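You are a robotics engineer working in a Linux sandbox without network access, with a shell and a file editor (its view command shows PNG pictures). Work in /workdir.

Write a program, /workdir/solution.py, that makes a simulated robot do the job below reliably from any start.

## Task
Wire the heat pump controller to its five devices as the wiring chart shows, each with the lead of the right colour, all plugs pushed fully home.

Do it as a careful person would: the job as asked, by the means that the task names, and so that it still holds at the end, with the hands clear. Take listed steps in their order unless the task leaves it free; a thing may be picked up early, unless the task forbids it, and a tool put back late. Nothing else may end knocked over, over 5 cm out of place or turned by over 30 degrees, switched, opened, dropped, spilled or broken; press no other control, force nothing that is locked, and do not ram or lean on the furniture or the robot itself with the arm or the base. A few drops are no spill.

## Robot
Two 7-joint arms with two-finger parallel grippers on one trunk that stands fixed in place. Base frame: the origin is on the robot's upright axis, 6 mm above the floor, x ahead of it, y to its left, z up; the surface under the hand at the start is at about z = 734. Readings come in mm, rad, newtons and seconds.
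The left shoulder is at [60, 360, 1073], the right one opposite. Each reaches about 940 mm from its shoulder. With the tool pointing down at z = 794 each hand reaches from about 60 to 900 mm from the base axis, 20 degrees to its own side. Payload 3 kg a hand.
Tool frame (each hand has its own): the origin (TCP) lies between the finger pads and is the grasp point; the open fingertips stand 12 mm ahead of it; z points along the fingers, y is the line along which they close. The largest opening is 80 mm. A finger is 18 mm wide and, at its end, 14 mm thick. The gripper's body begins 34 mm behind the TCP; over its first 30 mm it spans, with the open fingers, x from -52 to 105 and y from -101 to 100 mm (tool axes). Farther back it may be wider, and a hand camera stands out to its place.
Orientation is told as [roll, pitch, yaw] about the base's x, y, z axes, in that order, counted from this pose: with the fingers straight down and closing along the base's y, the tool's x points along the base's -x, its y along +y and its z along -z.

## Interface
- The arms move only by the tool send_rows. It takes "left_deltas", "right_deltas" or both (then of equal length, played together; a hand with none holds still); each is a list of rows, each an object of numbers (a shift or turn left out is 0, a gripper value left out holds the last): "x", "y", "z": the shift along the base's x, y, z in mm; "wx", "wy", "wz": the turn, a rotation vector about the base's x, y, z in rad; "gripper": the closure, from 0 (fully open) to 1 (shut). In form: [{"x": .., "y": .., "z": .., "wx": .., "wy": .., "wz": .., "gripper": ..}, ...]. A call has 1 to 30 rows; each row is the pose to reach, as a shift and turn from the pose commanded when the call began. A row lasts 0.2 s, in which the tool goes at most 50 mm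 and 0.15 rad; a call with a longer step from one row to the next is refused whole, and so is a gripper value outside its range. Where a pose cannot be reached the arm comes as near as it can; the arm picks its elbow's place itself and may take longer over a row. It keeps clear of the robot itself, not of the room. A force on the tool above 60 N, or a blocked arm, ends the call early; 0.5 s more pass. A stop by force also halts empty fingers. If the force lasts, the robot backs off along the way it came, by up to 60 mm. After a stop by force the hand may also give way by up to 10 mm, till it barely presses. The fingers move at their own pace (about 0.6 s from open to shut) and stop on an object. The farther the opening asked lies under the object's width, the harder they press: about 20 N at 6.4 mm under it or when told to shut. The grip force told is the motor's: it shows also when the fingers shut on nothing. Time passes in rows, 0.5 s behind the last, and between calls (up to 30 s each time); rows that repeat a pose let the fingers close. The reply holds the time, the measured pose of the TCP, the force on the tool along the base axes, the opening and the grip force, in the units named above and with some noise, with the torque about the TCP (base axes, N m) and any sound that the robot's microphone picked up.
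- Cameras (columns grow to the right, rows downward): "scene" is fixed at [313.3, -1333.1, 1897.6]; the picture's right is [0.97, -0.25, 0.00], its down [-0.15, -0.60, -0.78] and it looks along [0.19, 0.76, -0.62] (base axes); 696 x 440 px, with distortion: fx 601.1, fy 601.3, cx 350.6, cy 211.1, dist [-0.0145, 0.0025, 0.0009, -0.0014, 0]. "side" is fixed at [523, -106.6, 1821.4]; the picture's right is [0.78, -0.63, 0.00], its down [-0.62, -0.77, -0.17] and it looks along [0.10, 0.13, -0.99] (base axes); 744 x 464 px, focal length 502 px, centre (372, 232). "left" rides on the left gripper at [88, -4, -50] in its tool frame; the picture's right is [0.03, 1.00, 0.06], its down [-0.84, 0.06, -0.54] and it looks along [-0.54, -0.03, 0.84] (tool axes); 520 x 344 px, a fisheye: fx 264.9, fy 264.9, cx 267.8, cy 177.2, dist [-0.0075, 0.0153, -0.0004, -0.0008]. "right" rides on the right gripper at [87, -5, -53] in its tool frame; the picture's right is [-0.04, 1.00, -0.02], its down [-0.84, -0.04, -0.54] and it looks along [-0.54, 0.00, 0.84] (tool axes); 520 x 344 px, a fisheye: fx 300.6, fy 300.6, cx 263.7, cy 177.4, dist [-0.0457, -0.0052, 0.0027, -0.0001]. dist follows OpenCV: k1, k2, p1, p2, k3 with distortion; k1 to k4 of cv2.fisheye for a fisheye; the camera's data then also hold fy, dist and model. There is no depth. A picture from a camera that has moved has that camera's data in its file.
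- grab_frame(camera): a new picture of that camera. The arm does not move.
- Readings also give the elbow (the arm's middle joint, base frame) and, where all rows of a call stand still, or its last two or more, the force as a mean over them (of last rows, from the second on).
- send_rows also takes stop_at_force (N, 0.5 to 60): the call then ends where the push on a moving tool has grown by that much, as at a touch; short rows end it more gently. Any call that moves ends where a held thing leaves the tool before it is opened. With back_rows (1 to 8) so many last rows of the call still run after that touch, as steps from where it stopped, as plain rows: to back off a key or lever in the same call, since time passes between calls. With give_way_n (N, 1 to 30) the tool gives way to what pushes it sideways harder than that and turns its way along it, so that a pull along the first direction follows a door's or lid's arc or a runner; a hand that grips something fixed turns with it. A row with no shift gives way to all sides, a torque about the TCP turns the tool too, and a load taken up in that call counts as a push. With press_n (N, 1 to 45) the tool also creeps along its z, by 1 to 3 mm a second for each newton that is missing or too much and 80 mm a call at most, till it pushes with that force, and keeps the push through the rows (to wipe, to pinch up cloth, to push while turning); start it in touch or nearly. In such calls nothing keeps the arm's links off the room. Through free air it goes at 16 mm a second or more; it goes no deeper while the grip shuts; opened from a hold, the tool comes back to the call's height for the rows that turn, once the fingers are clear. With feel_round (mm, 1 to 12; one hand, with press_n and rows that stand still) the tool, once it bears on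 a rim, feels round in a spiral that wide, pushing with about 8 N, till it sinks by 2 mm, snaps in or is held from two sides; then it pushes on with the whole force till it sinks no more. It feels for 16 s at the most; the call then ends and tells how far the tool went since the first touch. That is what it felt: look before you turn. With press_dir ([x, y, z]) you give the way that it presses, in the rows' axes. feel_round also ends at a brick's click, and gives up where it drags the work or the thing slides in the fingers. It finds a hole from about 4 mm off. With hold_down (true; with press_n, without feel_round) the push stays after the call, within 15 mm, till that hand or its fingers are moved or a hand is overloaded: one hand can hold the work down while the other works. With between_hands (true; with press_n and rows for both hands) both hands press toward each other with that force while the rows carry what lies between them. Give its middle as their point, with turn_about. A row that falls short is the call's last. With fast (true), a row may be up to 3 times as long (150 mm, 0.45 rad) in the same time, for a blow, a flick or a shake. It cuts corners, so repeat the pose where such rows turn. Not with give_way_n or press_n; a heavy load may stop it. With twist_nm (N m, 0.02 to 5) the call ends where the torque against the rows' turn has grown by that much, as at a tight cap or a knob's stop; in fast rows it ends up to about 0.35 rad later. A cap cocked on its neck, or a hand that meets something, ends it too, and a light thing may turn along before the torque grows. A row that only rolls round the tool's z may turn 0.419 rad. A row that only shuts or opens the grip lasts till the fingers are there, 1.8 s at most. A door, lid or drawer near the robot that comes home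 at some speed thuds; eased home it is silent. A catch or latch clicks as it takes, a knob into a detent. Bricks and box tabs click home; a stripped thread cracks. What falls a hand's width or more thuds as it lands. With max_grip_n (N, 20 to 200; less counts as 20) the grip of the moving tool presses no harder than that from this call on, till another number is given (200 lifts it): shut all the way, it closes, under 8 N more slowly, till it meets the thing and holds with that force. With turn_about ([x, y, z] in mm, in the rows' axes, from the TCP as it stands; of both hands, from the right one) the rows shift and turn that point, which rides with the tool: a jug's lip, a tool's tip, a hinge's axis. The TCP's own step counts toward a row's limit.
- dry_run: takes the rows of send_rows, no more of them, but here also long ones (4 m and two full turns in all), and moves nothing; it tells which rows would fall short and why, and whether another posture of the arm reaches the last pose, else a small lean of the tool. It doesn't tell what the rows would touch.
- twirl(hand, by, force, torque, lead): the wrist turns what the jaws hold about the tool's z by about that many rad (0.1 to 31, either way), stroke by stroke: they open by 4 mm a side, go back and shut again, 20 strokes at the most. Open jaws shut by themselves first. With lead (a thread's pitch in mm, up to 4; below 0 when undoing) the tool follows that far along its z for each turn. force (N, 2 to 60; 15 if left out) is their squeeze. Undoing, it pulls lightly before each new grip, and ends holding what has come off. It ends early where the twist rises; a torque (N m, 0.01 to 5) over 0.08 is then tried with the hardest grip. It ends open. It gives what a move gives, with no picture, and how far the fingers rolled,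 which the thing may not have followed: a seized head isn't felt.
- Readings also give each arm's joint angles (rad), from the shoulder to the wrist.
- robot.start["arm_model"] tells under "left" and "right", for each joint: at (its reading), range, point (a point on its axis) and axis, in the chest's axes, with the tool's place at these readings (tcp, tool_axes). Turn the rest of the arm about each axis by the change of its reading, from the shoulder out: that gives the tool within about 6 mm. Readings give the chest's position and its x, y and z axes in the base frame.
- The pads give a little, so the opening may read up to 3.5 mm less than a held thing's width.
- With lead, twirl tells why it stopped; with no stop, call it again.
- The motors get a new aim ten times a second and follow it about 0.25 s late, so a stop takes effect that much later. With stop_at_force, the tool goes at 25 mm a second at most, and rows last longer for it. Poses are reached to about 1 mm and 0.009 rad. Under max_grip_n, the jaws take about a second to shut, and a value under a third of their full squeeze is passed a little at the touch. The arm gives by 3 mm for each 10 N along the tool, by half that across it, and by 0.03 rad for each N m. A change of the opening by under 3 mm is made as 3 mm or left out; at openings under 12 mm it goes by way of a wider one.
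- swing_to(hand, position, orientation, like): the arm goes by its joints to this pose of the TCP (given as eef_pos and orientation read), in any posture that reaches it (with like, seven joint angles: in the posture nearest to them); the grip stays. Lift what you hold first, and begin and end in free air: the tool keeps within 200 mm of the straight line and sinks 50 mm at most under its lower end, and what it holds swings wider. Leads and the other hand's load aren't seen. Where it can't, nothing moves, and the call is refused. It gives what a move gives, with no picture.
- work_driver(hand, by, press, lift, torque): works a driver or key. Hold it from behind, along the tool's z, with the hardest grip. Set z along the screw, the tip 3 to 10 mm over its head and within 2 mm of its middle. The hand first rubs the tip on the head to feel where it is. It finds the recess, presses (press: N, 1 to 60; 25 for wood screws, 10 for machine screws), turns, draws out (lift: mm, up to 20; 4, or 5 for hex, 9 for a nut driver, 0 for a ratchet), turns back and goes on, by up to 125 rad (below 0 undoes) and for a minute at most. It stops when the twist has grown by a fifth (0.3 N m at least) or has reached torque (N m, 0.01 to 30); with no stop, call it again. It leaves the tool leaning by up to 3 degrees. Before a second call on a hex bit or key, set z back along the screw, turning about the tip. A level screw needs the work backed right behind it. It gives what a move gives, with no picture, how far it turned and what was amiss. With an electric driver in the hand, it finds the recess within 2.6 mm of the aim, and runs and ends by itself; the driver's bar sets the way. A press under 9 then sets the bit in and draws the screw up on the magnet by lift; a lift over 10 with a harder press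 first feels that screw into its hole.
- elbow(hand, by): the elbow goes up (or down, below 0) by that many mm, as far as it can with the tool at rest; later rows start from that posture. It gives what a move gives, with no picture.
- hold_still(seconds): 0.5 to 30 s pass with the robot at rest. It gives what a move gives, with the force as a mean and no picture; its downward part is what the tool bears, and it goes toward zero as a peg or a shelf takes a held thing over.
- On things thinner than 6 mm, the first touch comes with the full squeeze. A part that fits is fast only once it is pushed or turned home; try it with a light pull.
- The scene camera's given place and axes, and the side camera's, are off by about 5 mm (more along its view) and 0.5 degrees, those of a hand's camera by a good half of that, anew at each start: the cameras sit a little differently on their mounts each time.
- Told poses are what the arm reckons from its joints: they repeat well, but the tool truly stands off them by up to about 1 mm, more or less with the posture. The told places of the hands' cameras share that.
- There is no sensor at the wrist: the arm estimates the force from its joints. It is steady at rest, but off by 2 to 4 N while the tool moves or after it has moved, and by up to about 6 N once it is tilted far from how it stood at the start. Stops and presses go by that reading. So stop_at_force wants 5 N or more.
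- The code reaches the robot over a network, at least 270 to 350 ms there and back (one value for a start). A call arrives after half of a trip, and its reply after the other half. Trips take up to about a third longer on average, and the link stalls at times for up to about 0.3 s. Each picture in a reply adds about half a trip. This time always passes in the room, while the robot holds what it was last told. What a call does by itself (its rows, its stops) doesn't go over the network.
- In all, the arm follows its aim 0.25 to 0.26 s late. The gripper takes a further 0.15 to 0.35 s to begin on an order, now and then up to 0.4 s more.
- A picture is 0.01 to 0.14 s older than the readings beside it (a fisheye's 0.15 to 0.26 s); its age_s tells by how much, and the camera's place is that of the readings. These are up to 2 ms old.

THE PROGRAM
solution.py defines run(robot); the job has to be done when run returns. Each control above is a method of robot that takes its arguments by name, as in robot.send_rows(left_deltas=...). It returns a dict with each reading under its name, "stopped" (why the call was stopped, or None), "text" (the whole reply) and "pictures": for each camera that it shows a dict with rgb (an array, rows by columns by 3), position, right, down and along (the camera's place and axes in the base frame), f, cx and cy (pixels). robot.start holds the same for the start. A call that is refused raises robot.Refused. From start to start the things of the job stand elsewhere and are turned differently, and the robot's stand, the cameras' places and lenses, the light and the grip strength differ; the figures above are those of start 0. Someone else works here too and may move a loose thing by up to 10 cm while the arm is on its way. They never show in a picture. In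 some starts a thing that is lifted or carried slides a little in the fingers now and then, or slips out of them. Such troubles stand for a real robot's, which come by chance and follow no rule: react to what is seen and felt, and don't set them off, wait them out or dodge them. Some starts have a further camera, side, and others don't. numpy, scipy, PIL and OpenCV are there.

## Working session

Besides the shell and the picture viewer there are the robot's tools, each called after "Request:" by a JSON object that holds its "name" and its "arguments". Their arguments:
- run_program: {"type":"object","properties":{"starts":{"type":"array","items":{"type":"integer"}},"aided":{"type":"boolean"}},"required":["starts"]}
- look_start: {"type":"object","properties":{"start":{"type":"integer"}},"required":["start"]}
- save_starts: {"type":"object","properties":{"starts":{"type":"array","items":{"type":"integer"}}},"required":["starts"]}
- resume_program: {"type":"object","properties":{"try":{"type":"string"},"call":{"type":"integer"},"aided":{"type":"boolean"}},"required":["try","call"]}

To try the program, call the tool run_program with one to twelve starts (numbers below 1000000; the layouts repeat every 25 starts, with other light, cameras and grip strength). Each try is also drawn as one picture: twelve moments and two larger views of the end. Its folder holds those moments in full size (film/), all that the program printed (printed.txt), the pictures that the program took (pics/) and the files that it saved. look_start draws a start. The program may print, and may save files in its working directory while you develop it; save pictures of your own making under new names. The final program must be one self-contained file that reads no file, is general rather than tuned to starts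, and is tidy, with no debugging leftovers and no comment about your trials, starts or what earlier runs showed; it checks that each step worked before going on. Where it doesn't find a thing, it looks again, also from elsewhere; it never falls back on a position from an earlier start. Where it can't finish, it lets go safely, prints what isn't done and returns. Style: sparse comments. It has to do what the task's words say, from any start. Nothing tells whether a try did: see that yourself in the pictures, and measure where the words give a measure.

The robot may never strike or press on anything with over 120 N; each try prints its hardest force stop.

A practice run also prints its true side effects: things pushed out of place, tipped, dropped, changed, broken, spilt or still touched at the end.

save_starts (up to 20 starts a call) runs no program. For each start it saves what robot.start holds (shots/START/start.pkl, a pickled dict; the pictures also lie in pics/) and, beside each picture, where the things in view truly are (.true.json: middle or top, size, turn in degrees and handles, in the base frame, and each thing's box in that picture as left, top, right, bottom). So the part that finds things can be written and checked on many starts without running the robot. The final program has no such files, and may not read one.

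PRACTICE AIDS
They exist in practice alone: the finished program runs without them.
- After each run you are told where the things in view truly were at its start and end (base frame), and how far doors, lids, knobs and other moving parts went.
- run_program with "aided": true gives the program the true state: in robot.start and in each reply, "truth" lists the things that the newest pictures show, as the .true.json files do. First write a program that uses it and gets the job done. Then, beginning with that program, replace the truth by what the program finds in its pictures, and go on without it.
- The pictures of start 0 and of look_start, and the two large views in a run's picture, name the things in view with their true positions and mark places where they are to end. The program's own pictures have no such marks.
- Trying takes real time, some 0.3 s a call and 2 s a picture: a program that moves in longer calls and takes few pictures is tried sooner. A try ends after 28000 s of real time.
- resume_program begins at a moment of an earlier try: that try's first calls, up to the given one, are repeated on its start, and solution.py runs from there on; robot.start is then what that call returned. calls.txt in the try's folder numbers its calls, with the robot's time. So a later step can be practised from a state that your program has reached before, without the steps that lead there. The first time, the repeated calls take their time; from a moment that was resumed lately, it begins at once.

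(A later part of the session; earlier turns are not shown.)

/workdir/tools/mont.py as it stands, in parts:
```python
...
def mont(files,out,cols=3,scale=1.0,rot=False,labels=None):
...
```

View /workdir/tmp/a.png

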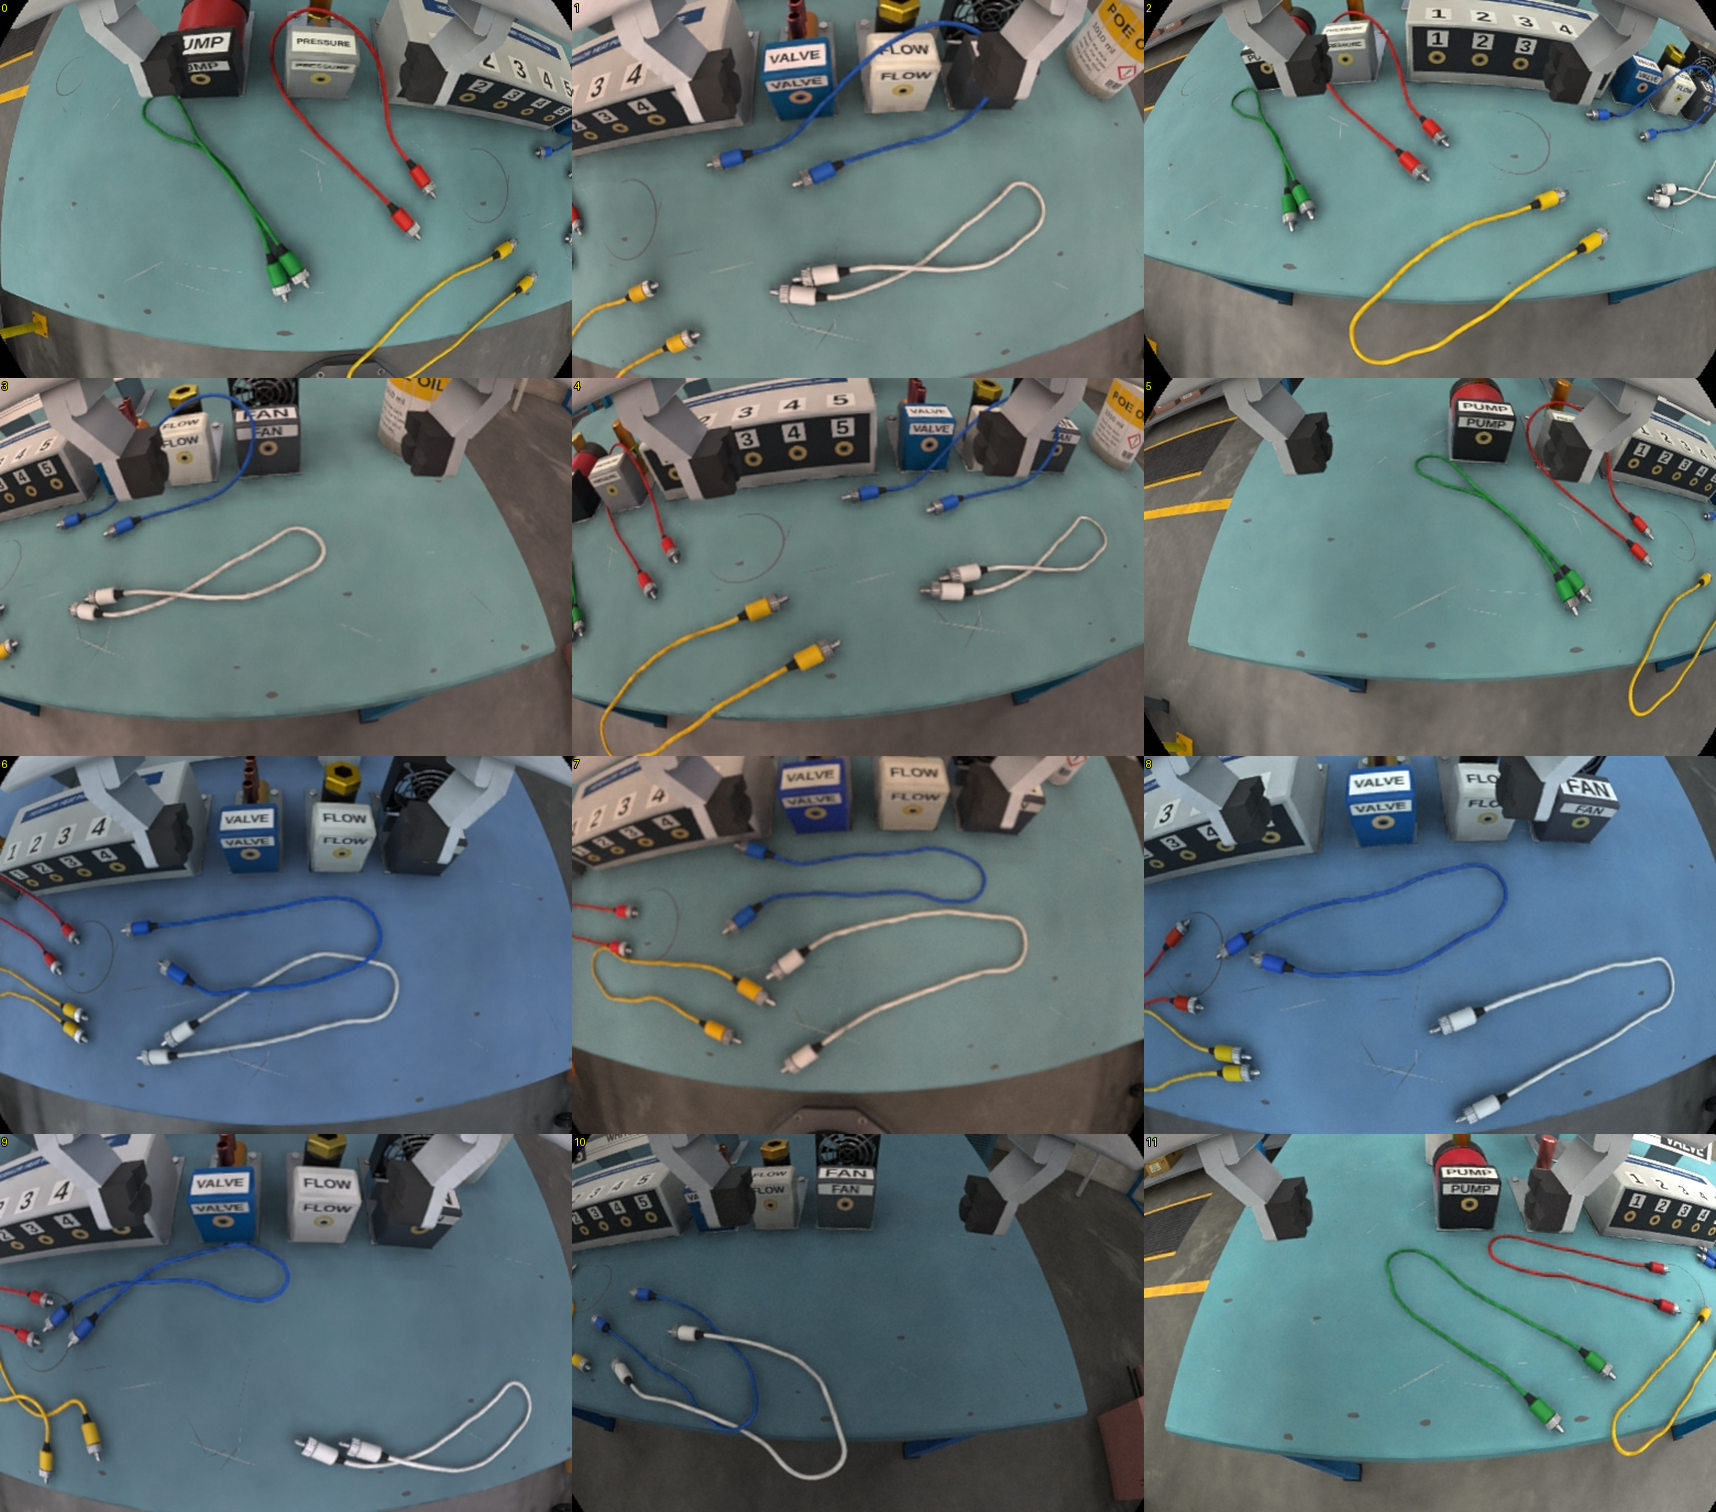

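```bash
cd /workdir && ls && wc -l src/* tools/* && cat src/a_geom.py src/b_jacks.py
```

```text
__pycache__
pics
runs
shots
solution.py
src
start0
tmp
tools
  111 src/a_geom.py
  166 src/b_jacks.py
   98 src/e_arms.py
   56 src/g_job.py
    4 tools/build.sh
   33 tools/common.py
   27 tools/debug_tail.py
   20 tools/explore_head.py
   18 tools/mont.py
   31 tools/t_jacks.py
  564 total
import copy
import itertools

import cv2
import numpy as np
from scipy import ndimage
from scipy.optimize import least_squares, linear_sum_assignment
from scipy.spatial import cKDTree
from scipy.spatial.transform import Rotation

HANDS = ("left", "right")
UP = np.array([0.0, 0.0, 1.0])
TOOL_DOWN = np.diag([-1.0, 1.0, -1.0])


def unit(v):
    v = np.asarray(v, float)
    return v / np.maximum(np.linalg.norm(v, axis=-1, keepdims=True), 1e-12)


def wrap(angle):
    return (angle + np.pi) % (2 * np.pi) - np.pi


def heading(v):
    return float(np.arctan2(v[1], v[0]))


def direction(yaw, rise=0.0):
    return np.array([np.cos(yaw) * np.cos(rise), np.sin(yaw) * np.cos(rise), np.sin(rise)])


def turn(rotvec):
    return Rotation.from_rotvec(rotvec).as_matrix()


def turn_between(start, end):
    return Rotation.from_matrix(end @ start.T).as_rotvec()


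def tool_axes(roll, pitch, yaw):
    return Rotation.from_euler("xyz", [roll, pitch, yaw]).as_matrix() @ TOOL_DOWN


class View:
    """One picture with its camera model."""

    def __init__(self, picture):
        self.rgb = np.ascontiguousarray(picture["rgb"], dtype=np.uint8)
        self.height, self.width = self.rgb.shape[:2]
        self.pos = np.array(picture["position"], float)
        u, _, vt = np.linalg.svd(np.array([picture[k] for k in ("right", "down", "along")], float).T)
        self.axes = u @ vt
        self.focal = np.array([picture["f"], picture.get("fy", picture["f"])], float)
        self.centre = np.array([picture["cx"], picture["cy"]], float)
        self.fisheye = picture.get("model") == "fisheye"
        self.dist = np.array(picture.get("dist", np.zeros(5)), float)
        self.hand = self.tcp = self.tool = self.rings = self.colours = None

    def remounted(self, mount):
        """The view with its camera shifted (mm, tool axes) and turned (mrad) on the hand."""
        view = copy.copy(self)
        view.pos, view.axes = self.pos + self.tool @ mount[:3], self.axes @ turn(mount[3:] / 1000)
        return view

    def _bend(self, theta):
        k, t2 = self.dist, theta * theta
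        return theta * (1 + t2 * (k[0] + t2 * (k[1] + t2 * (k[2] + t2 * k[3]))))

    def project(self, points):
        c = (np.asarray(points, float) - self.pos) @ self.axes
        if self.fisheye:
            r = np.maximum(np.hypot(c[..., 0], c[..., 1]), 1e-9)
            xy = c[..., :2] * (self._bend(np.minimum(np.arctan2(r, c[..., 2]), 1.5)) / r)[..., None]
        else:
            xy = c[..., :2] / np.maximum(c[..., 2:], 1e-3)
            r2 = np.minimum((xy ** 2).sum(-1, keepdims=True), 2.0)
            xy = xy * (1 + r2 * (self.dist[0] + r2 * self.dist[1]))
        return xy * self.focal + self.centre

    def rays(self, pixels):
        xy = (np.asarray(pixels, float) - self.centre) / self.focal
        r = np.maximum(np.linalg.norm(xy, axis=-1, keepdims=True), 1e-9)
        if self.fisheye:
            theta = r.copy()
            for _ in range(8):
                theta += r - self._bend(theta)
            c = np.concatenate([xy / r * np.sin(theta), np.cos(theta)], -1)
        else:
            xy = xy / (1 + r ** 2 * (self.dist[0] + r ** 2 * self.dist[1]))
            c = unit(np.concatenate([xy, np.ones_like(r)], -1))
        return c @ self.axes.T

    def on_plane(self, pixels, point, normal=UP):
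        d = self.rays(pixels)
        return self.pos + d * (((np.asarray(point) - self.pos) @ normal) / (d @ normal))[..., None]

    def sample(self, points, image=None):
        px = self.project(points).astype(np.float32)
        image = self.rgb if image is None else image
        return cv2.remap(image, px[..., 0], px[..., 1], cv2.INTER_LINEAR)


def grid(origin, right, down, xs, ys):
    return origin + np.asarray(xs)[None, :, None] * right + np.asarray(ys)[:, None, None] * down


def meet(origins, rays):
    """The point nearest to all rays."""
    across = np.eye(3) - rays[:, :, None] * rays[:, None, :]
    return np.linalg.solve(across.sum(0), np.einsum("nij,nj->i", across, origins))


# ---------------------------------------------------------------- jacks

RING_OUTER, RING_INNER = 9.2, 4.6
PORT_PITCH = 48.0
JACK_HEIGHT = 43.7


def face_axes(yaw):
    """Inward normal and rightward axis of an upright face."""
    return direction(yaw), direction(yaw - np.pi / 2)


def ring_score(patch):
    """How much each pixel of a 1 mm grid looks like the middle of a gold ring with a dark core."""
    p = np.log(patch.astype(np.float32) + 12)
    light = cv2.GaussianBlur((p[..., 0] + p[..., 1]) / 2, (0, 0), 0.7)
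    gold = light - cv2.GaussianBlur(p[..., 2], (0, 0), 0.7)
    inner, outer = [], []
    for a in np.arange(8) * np.pi / 4:
        on, off = ((round(r * np.sin(a)), round(r * np.cos(a))) for r in (7.0, 12.0))
        inner.append(np.roll(light, on, (0, 1)) - light)
        outer.append(np.roll(gold, on, (0, 1)) - np.roll(gold, off, (0, 1)))
    inner, outer = np.sort(inner, 0)[1], np.sort(outer, 0)[1]
    return np.sqrt(np.clip(inner / 0.5, 0, 1) * np.clip(outer / 0.25, 0, 1))


def fit_ring(view, point, yaw, reach=6):
    """The ring near a point, in one picture: its middle pixel, or None."""
    normal, right = face_axes(yaw)
    sight = unit(point - view.pos)
    if sight @ normal < 0.3:
        return None
    span = np.arange(-reach - 14.0, reach + 15.0)
    score = ring_score(view.sample(grid(point, right, UP, span, span)))[14:-14, 14:-14]
    score = cv2.GaussianBlur(score, (0, 0), 0.8)
    j, i = np.unravel_index(score.argmax(), score.shape)
    if score[j, i] < 0.2:
        return None
    middle = point + (i - reach) * right + (j - reach) * UP
    corners = view.project(grid(middle, right, UP, [-12, 12], [-12, 12])).reshape(-1, 2)
    low, high = np.floor(corners.min(0)).astype(int), np.ceil(corners.max(0)).astype(int) + 1
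    if low.min() < 0 or high[0] > view.width or high[1] > view.height:
        return None
    pixels = np.stack(np.meshgrid(np.arange(low[0] - 3, high[0] + 3), np.arange(low[1] - 3, high[1] + 3)), -1)
    flat = (view.on_plane(pixels, middle, normal) - middle) @ np.stack([right, UP], 1)
    used = np.linalg.norm(flat, axis=-1)[3:-3, 3:-3] < 12.0
    seen = view.rgb[low[1]:high[1], low[0]:high[0]][used].astype(float)
    soft = 0.3 * np.linalg.norm(middle - view.pos) / view.focal[0]
    if len(seen) < 60:
        return None

    def misfit(q):
        r = np.linalg.norm(flat - q[:2], axis=-1)
        discs = [cv2.GaussianBlur(np.tanh((size * q[2] - r) / (2 * soft)), (7, 7), 0.6)[3:-3, 3:-3][used]
                 for size in (RING_OUTER, RING_INNER, 0.55 * RING_INNER)]
        basis = np.stack(discs + [np.ones(len(seen))], 1)
        return (seen - basis @ np.linalg.lstsq(basis, seen, rcond=None)[0]).ravel()

    fit = least_squares(misfit, [0, 0, 1.0], bounds=([-3, -3, 0.7], [3, 3, 1.3]), x_scale=[1, 1, 0.1], max_nfev=15)
    quality = 1 - (fit.fun ** 2).sum() / ((seen - seen.mean(0)) ** 2).sum()
    if quality < 0.82 or abs(fit.x[2] - 1) > 0.2:
        return None
    return view.project(middle + fit.x[0] * right + fit.x[1] * UP)


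def spot_rings(view):
    """Rings in one picture, as points whose distance is only a guess from their size."""
    spots = []
    for depth in 90 * 1.2 ** np.arange(10):
        ys = np.arange(-1.0, 1.0, 1 / (200 + depth)) * (200 + depth)
        zs = np.arange(700.0, 880.0) - view.pos[2]
        points = grid(view.pos + [depth, 0, 0], direction(np.pi / 2), UP, ys, zs)
        score = cv2.GaussianBlur(ring_score(view.sample(points)), (0, 0), 1.2)
        peaks = (score > 0.3) & (score == cv2.dilate(score, np.ones((15, 15))))
        spots += [(score[j, i], points[j, i]) for j, i in np.argwhere(peaks)]
    found = []
    for _, point in sorted(spots, key=lambda spot: -spot[0])[:80]:
        if all(unit(point - view.pos) @ unit(other - view.pos) < np.cos(0.02) for other in found):
            pixel = fit_ring(view, point, 0.0, 2)
            if pixel is not None:
                found.append(view.on_plane(pixel, point, direction(0)))
    return found


def find_jacks(views):
    """Rings on which several pictures agree and that stand in one row, from left to right."""
    spots = [(k, view.pos, point) for k, view in enumerate(views) for point in view.rings]
    if len(spots) < 4:
        return np.zeros((0, 3))
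    owner, origins, guesses = map(np.array, zip(*spots))
    rays, ranges = unit(guesses - origins), np.linalg.norm(guesses - origins, axis=1)
    offers = []
    for pair in map(list, itertools.combinations(range(len(spots)), 2)):
        if rays[pair[0]] @ rays[pair[1]] < np.cos(0.25) and np.linalg.norm(np.subtract(*guesses[pair])) < 120:
            point = meet(origins[pair], rays[pair])
            miss = np.linalg.norm(np.cross(point - origins, rays), axis=1)
            agree = (miss < 8) & (abs(np.linalg.norm(point - origins, axis=1) / ranges - 1) < 0.25)
            offers.append((len(set(owner[agree])) - miss[agree].sum() / 16, agree))
    taken, points = np.zeros(len(spots), bool), []
    for _, agree in sorted(offers, key=lambda offer: -offer[0]):
        if len(set(owner[agree])) >= 2 and not (agree & taken).any():
            taken |= agree
            point = meet(origins[agree], rays[agree])
            if all(np.linalg.norm(point - other) > 25 for other in points):
                points.append(point)
    points, best = np.reshape(points, (-1, 3)), np.zeros((0, 3))
    for a, b in itertools.combinations(points, 2):
        line = points[np.linalg.norm(np.cross(points - a, unit(b - a)), axis=1) < 15]
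        best = line if len(line) > len(best) else best
    return best[np.argsort(-best[:, 1])]


def row_yaw(jacks):
    return -float(np.arctan(np.polyfit(jacks[:, 1], jacks[:, 0], 1)[0]))


def calibrate(views, jacks):
    """Adjusts the jacks and the mounts of both hand cameras until all pictures agree."""
    yaw = row_yaw(jacks)
    sights = []
    for view in views:
        pixels = {j: fit_ring(view, jack, yaw, 8) for j, jack in enumerate(jacks)}
        seen = [j for j in pixels if pixels[j] is not None]
        if seen:
            sights.append((view, seen, np.array([pixels[j] for j in seen])))

    def misfit(q):
        mounts, points = dict(zip(HANDS, q[:12].reshape(2, 6))), q[12:].reshape(-1, 3)
        parts = [(view.remounted(mounts[view.hand]).project(points[seen]) - pixels).ravel() / 0.4
                 for view, seen, pixels in sights]
        return np.concatenate(parts + [q[:12] / np.tile([3, 3, 3, 6, 6, 6], 2), (points - jacks).ravel() / 30])

    q = least_squares(misfit, np.r_[np.zeros(12), jacks.ravel()], loss="soft_l1").x
    counts = np.bincount([j for _, seen, _ in sights for j in seen], minlength=len(jacks))
    return dict(zip(HANDS, q[:12].reshape(2, 6))), q[12:].reshape(-1, 3)[counts >= 3]


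class Row:
    """The line of jacks: the controller's ports and the devices beside it."""

    def __init__(self, jacks):
        self.jacks = jacks
        self.yaw = row_yaw(jacks)
        self.normal, self.right = face_axes(self.yaw)
        spans = np.linalg.norm(jacks[4:] - jacks[:-4], axis=1)
        first = int(spans.argmin())
        self.ports = list(range(first, first + 5))
        self.devices = [j for j in range(len(jacks)) if j not in self.ports]
        self.scale = float(np.clip(spans[first] / 4 / PORT_PITCH, 0.9, 1.1))
        self.table = float(jacks[:, 2].mean() - JACK_HEIGHT * self.scale)

    @property
    def origin(self):
        return np.r_[self.jacks[self.ports[2], :2], self.table]

    def point(self, gap, side, height):
        """A point so far in front of the faces, to the left of the middle port and above the table."""
        return self.origin - gap * self.normal - side * self.right + height * UP

    def gap(self, points):
        return (self.origin - points) @ self.normal

    def side(self, points):
        return (self.origin - points) @ self.right
```

```bash
cd /workdir && cat src/e_arms.py src/g_job.py tools/build.sh tools/debug_tail.py tools/common.py
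```

```text
# ---------------------------------------------------------------- arms

SIDE = {"left": 1, "right": -1}
FULL_OPENING = 80.0


def pose(position, yaw=0.0, lean=0.0, roll=0.0):
    """Position, roll, pitch and yaw; with a lean above 0 the fingers point forward."""
    return np.r_[position, roll, -lean, yaw]


def rest_pose(hand):
    return pose([470, 450 * SIDE[hand], 1060])


class Arms:
    """Moves the hands through absolute poses and takes pictures with their cameras."""

    def __init__(self, robot):
        self.robot = robot
        self.reply = robot.start
        self.aim = {hand: self.measured(hand, 0.0) for hand in HANDS}
        self.mounts = {hand: np.zeros(6) for hand in HANDS}
        self.sounds = []
        self.brackets = {}
        for hand in HANDS:
            view = View(robot.grab_frame(camera=hand)["pictures"][hand])
            self.brackets[hand] = (view.axes.T @ tool_axes(*self.aim[hand][3:]),
                                   (self.aim[hand][:3] - view.pos) @ view.axes)

    def measured(self, hand, near_yaw=None):
        now = np.r_[self.reply[hand + "_eef_pos"], self.reply[hand + "_orientation"]].astype(float)
        near_yaw = self.aim[hand][5] if near_yaw is None else near_yaw
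        now[5] = near_yaw + wrap(now[5] - near_yaw)
        return now

    def force(self, hand):
        return np.array(self.reply.get(hand + "_mean force", self.reply[hand + "_wrist_force"]), float)

    def opening(self, hand):
        return float(self.reply[hand + "_grip_width"])

    def send(self, **arguments):
        self.reply = self.robot.send_rows(**arguments)
        self.sounds += [sound for sound in ("snap", "pop") if sound in str(self.reply.get("heard"))]
        return not self.reply["stopped"] and "out of reach" not in self.reply["text"]

    def move(self, hand, *poses, **options):
        return self.move_together({hand: poses}, **options)

    def move_together(self, paths, opening=None, step=45.0, rest=1, touching=False, **options):
        """Runs each hand through its poses. Tells whether they got there unhindered."""
        tracks = {}
        for hand, poses in paths.items():
            track, last = [], self.aim[hand]
            for goal in poses:
                change = goal - last
                count = int(max(np.linalg.norm(change[:3]) / step, np.linalg.norm(change[3:]) / 0.125)) + 1
                track += [last + change * (k + 1) / count for k in range(count)]
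                last = goal
            tracks[hand] = track or [last]
        length = max(map(len, tracks.values())) + rest
        for first in range(0, length, 24):
            rows = {}
            for hand, track in tracks.items():
                part = [track[min(k, len(track) - 1)] for k in range(first, min(first + 24, length))]
                rows[hand + "_deltas"] = [self._row(self.aim[hand], goal, opening) for goal in part]
            free = self.send(**rows, **options)
            for hand, track in tracks.items():
                self.aim[hand] = track[min(first + 24, len(track)) - 1].copy()
                error = self.measured(hand) - self.aim[hand]
                if not free:
                    self.aim[hand] += error
                elif not touching:
                    self.aim[hand] += error * np.where(abs(error) > np.repeat([1.5, 0.015], 3), 1.0, 0.25)
            if not free:
                return False
        return True

    @staticmethod
    def _row(start, goal, opening):
        change = np.r_[goal[:3] - start[:3], turn_between(tool_axes(*start[3:]), tool_axes(*goal[3:]))]
        row = dict(zip(("x", "y", "z", "wx", "wy", "wz"), map(float, change)))
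        if opening is not None:
            row["gripper"] = float(np.clip(1 - opening / FULL_OPENING, 0, 1))
        return row

    def look(self, hand):
        view = View(self.robot.grab_frame(camera=hand)["pictures"][hand])
        axes, offset = self.brackets[hand]
        view.hand, view.tool, view.tcp = hand, view.axes @ axes, view.pos + view.axes @ offset
        return view.remounted(self.mounts[hand])

    def look_from(self, poses):
        self.move_together({hand: [goal] for hand, goal in poses.items()}, opening=FULL_OPENING, rest=2)
        return [self.look(hand) for hand in poses]


# ---------------------------------------------------------------- the job

class Unfinished(Exception):
    """The job cannot be taken any further."""


class Job:
    def __init__(self, robot):
        self.arms = Arms(robot)
        self.row = None

    def view_pairs(self, place, pairs):
        """Pictures from mirrored poses; while one hand is near the middle, the other keeps outside."""
        views = []
        for inner, outer in pairs:
            for near, far in (HANDS, HANDS[::-1])[:1 if inner == outer else 2]:
                views += self.arms.look_from({near: place(SIDE[near], *inner), far: place(SIDE[far], *outer)})
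        return views

    def before_row(self, sign, gap, side, height, yaw, lean):
        return pose(self.row.point(gap, sign * side, height), self.row.yaw + sign * yaw, lean)

    def find_row(self):
        def in_room(sign, x, y, z, yaw, lean):
            return pose([x, sign * y, z], sign * yaw, lean)

        def gather(new):
            for view in new:
                view.rings = spot_rings(view)
            views.extend(new)
            return find_jacks(views)

        views = []
        for shift in (0, 35, -35):
            wide = (560 + shift, 330, 1020, 0, 0.4)
            jacks = gather(self.view_pairs(in_room, [
                (wide, wide), ((590, 70 + shift, 1030, 0, 0.75), (610, 360 + shift, 960 + shift, -0.5, 0.3))]))
            if len(jacks) < 8:
                continue
            self.row = Row(jacks)
            jacks = gather(self.view_pairs(self.before_row, [
                ((130, 50 + shift, 160, 0.7, 0.3), (130, 340 + shift, 160, -0.7, 0.3)),
                ((120, 130 + shift, 150, -0.9, 0.2), (120, 280 + shift, 130, 0, 0.45)),
                ((80, 100 + shift, 130, 0, 0.05), (70, 300 + shift, 170, 0, -0.15))]))
            if len(jacks) >= 10:
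                mounts, jacks = calibrate(views, jacks)
                if len(jacks) == 10:
                    self.arms.mounts, self.row = mounts, Row(jacks)
                    return [view.remounted(mounts[view.hand]) for view in views]
        raise Unfinished("the ten jacks were not found")

    def table_views(self):
        top = (85, 230, 200, 0, -0.4)
        return self.view_pairs(self.before_row, [(top, top), ((200, 100, 200, 0, -0.1), (200, 370, 200, 0, -0.1))])
#!/bin/bash
cd /workdir
if [ "$1" = final ]; then cat src/*.py | grep -v -E '^\s*note\(' > solution.py; else cat src/*.py $2 tools/debug_tail.py > solution.py; fi
python3 -m py_compile solution.py && wc -l solution.py


import pickle as _pickle, sys as _sys, traceback as _tb, time as _time
class _Spy:
    def __init__(s,robot):
        s._r=robot; s.start=robot.start; s.Refused=robot.Refused; s.n=0; s.f=open('log.pkl','wb'); s.truth={}
        _pickle.dump(('start',{},robot.start),s.f)
    def __getattr__(s,name):
        def call(**kw):
            r=getattr(s._r,name)(**kw); s.n+=1
            q=dict(r)
            q['pictures']={c:{**p,'rgb':cv2.imencode('.png',np.asarray(p['rgb'],np.uint8))[1]} for c,p in r.get('pictures',{}).items()}
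            _pickle.dump((name,kw,q),s.f); s.f.flush()
            odd=[l[:170] for l in r['text'].split('\n') if l.startswith(('heard','stopped')) or 'out of reach' in l or 'went since' in l]
            if odd and name!='dry_run': print('      [%d]'%s.n,odd)
            return r
        return call
_run=run
def note(*a):
    print('[%d %.0fs]'%(_spy.n,_time.process_time()),*a,flush=True)
def run(robot):
    global _spy
    np.set_printoptions(precision=2,suppress=True,linewidth=170)
    keep=_sys.stdout; _sys.stdout=open('out.txt','w'); _spy=_Spy(robot)
    try: _run(_spy)
    except Exception: _tb.print_exc(file=_sys.stdout); print('CRASH',file=keep)
    finally: _sys.stdout.flush(); _sys.stdout=keep
import pickle,sys,glob,json,time,os
sys.path.insert(0,'/workdir/tools'); from mont import mont
for _f in sorted(glob.glob('/workdir/src/*.py')): exec(compile(open(_f).read(),_f,'exec'))
np.set_printoptions(precision=2,suppress=True,linewidth=170)
def load_views(path):
    out=[]
    for r in pickle.load(open(path,'rb')):
        c=list(r['pictures'])[0]; v=View(r['pictures'][c]); v.hand=c; v.truth=r.get('truth'); s=r['state']; v.state=s
        if c in HANDS: v.tcp=np.array(s[c+'_eef_pos']); v.tool=tool_axes(*s[c+'_orientation'])
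        out.append(v)
    return out
def note(*a): print(*a)
def read_log(path):
    f=open(path,'rb'); out=[]
    while True:
        try: name,kw,r=pickle.load(f)
        except Exception: return out
        if name!='start':
            for p in r['pictures'].values(): p['rgb']=cv2.imdecode(p['rgb'],1)
        out.append((name,kw,r))
class Replay:
    class Refused(Exception): pass
    class End(BaseException): pass
    def __init__(s,d,stop=None):
        s.log=read_log(d+'/log.pkl'); s.start=s.log[0][2]; s.n=0; s.stop=stop
    def __getattr__(s,name):
        def call(**kw):
            if s.n+1>=len(s.log) or s.n==s.stop: raise Replay.End()
            s.n+=1
            if s.log[s.n][0]!=name: print('diverged at',s.n); raise Replay.End()
            return s.log[s.n][2]
        return call
def rundir(s,n=None): return sorted(glob.glob('/workdir/runs/%s_start%d'%('*' if n is None else '%03d'%n,s)))[-1]
```

```bash
cd /workdir && cat tools/mont.py && cat > tmp/v1.py <<'E'
exec(open('tools/common.py').read())
S=pickle.load(open('tmp/survey.pkl','rb'))
print(S.keys())
ims=[]
for s in (0,8,10):
    row,sv,tv,tr=S[s]
    ims+=[sv[2].rgb,sv[4].rgb]
mont(ims,'tmp/a.png',2,1.5)
print(tr)
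E
python3 tmp/v1.py
```

```text
import sys
from PIL import Image, ImageDraw
def mont(files,out,cols=3,scale=1.0,rot=False,labels=None):
    ims=[]
    for i,f in enumerate(files):
        im=Image.open(f).convert('RGB') if isinstance(f,str) else (f if isinstance(f,Image.Image) else Image.fromarray(f).convert('RGB'))
        if rot: im=im.rotate(180)
        if scale!=1: im=im.resize((int(im.width*scale),int(im.height*scale)),Image.LANCZOS)
        t=labels[i] if labels else (f[-40:] if isinstance(f,str) else str(i))
        ImageDraw.Draw(im).text((2,2),t,fill=(255,255,0),stroke_width=1,stroke_fill=(0,0,0))
        ims.append(im)
    w=max(i.width for i in ims);h=max(i.height for i in ims)
    rows=(len(ims)+cols-1)//cols
    M=Image.new('RGB',(w*min(cols,len(ims)),h*rows))
    for k,i in enumerate(ims): M.paste(i,((k%cols)*w,(k//cols)*h))
    M.save(out)
if __name__=='__main__':
    mont(sys.argv[4:],sys.argv[1],int(sys.argv[2]),float(sys.argv[3]))
dict_keys([0, 2, 8, 10, 11, 13, 14, 16, 22, 23, 24, 31])
[{'name': 'green plug', 'centre': [576.0, 214.0, 740.0], 'size': [14.0, 14.0, 49.0], 'yaw': -165.0, 'tilt': 90, 'foot_top_z': [732.0, 747.0]}, {'name': 'green plug', 'centre': [658.0, 203.0, 740.0], 'size': [14.0, 14.0, 49.0], 'yaw': -165.0, 'tilt': 90, 'foot_top_z': [732.0, 747.0]}, {'name': 'red plug', 'centre': [726.0, 99.0, 740.0], 'size': [14.0, 14.0, 49.0], 'yaw': -136.0, 'tilt': 90, 'foot_top_z': [732.0, 747.0]}, {'name': 'red plug', 'centre': [718.0, 139.0, 740.0], 'size': [14.0, 14.0, 49.0], 'yaw': -177.0, 'tilt': 90, 'foot_top_z': [732.0, 747.0]}, {'name': 'yellow plug', 'centre': [584.0, 43.0, 740.0], 'size': [14.0, 14.0, 49.0], 'yaw': 178.0, 'tilt': 90, 'foot_top_z': [732.0, 747.0]}, {'name': 'yellow plug', 'centre': [581.0, -41.0, 740.0], 'size': [14.0, 14.0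, 49.0], 'yaw': 166.0, 'tilt': 90, 'foot_top_z': [732.0, 747.0]}, {'name': 'blue plug', 'centre': [636.0, -52.0, 740.0], 'size': [14.0, 14.0, 49.0], 'yaw': -22.0, 'tilt': 90, 'foot_top_z': [732.0, 747.0]}, {'name': 'blue plug', 'centre': [679.0, -109.0, 740.0], 'size': [14.0, 14.0, 49.0], 'yaw': -8.0, 'tilt': 90, 'foot_top_z': [732.0, 747.0]}, {'name': 'white plug', 'centre': [578.0, -119.0, 740.0], 'size': [14.0, 14.0, 49.0], 'yaw': -34.0, 'tilt': 90, 'foot_top_z': [732.0, 747.0]}, {'name': 'white plug', 'centre': [628.0, -194.0, 740.0], 'size': [14.0, 14.0, 49.0], 'yaw': -3.0, 'tilt': 88, 'foot_top_z': [732.0, 748.0]}]
```

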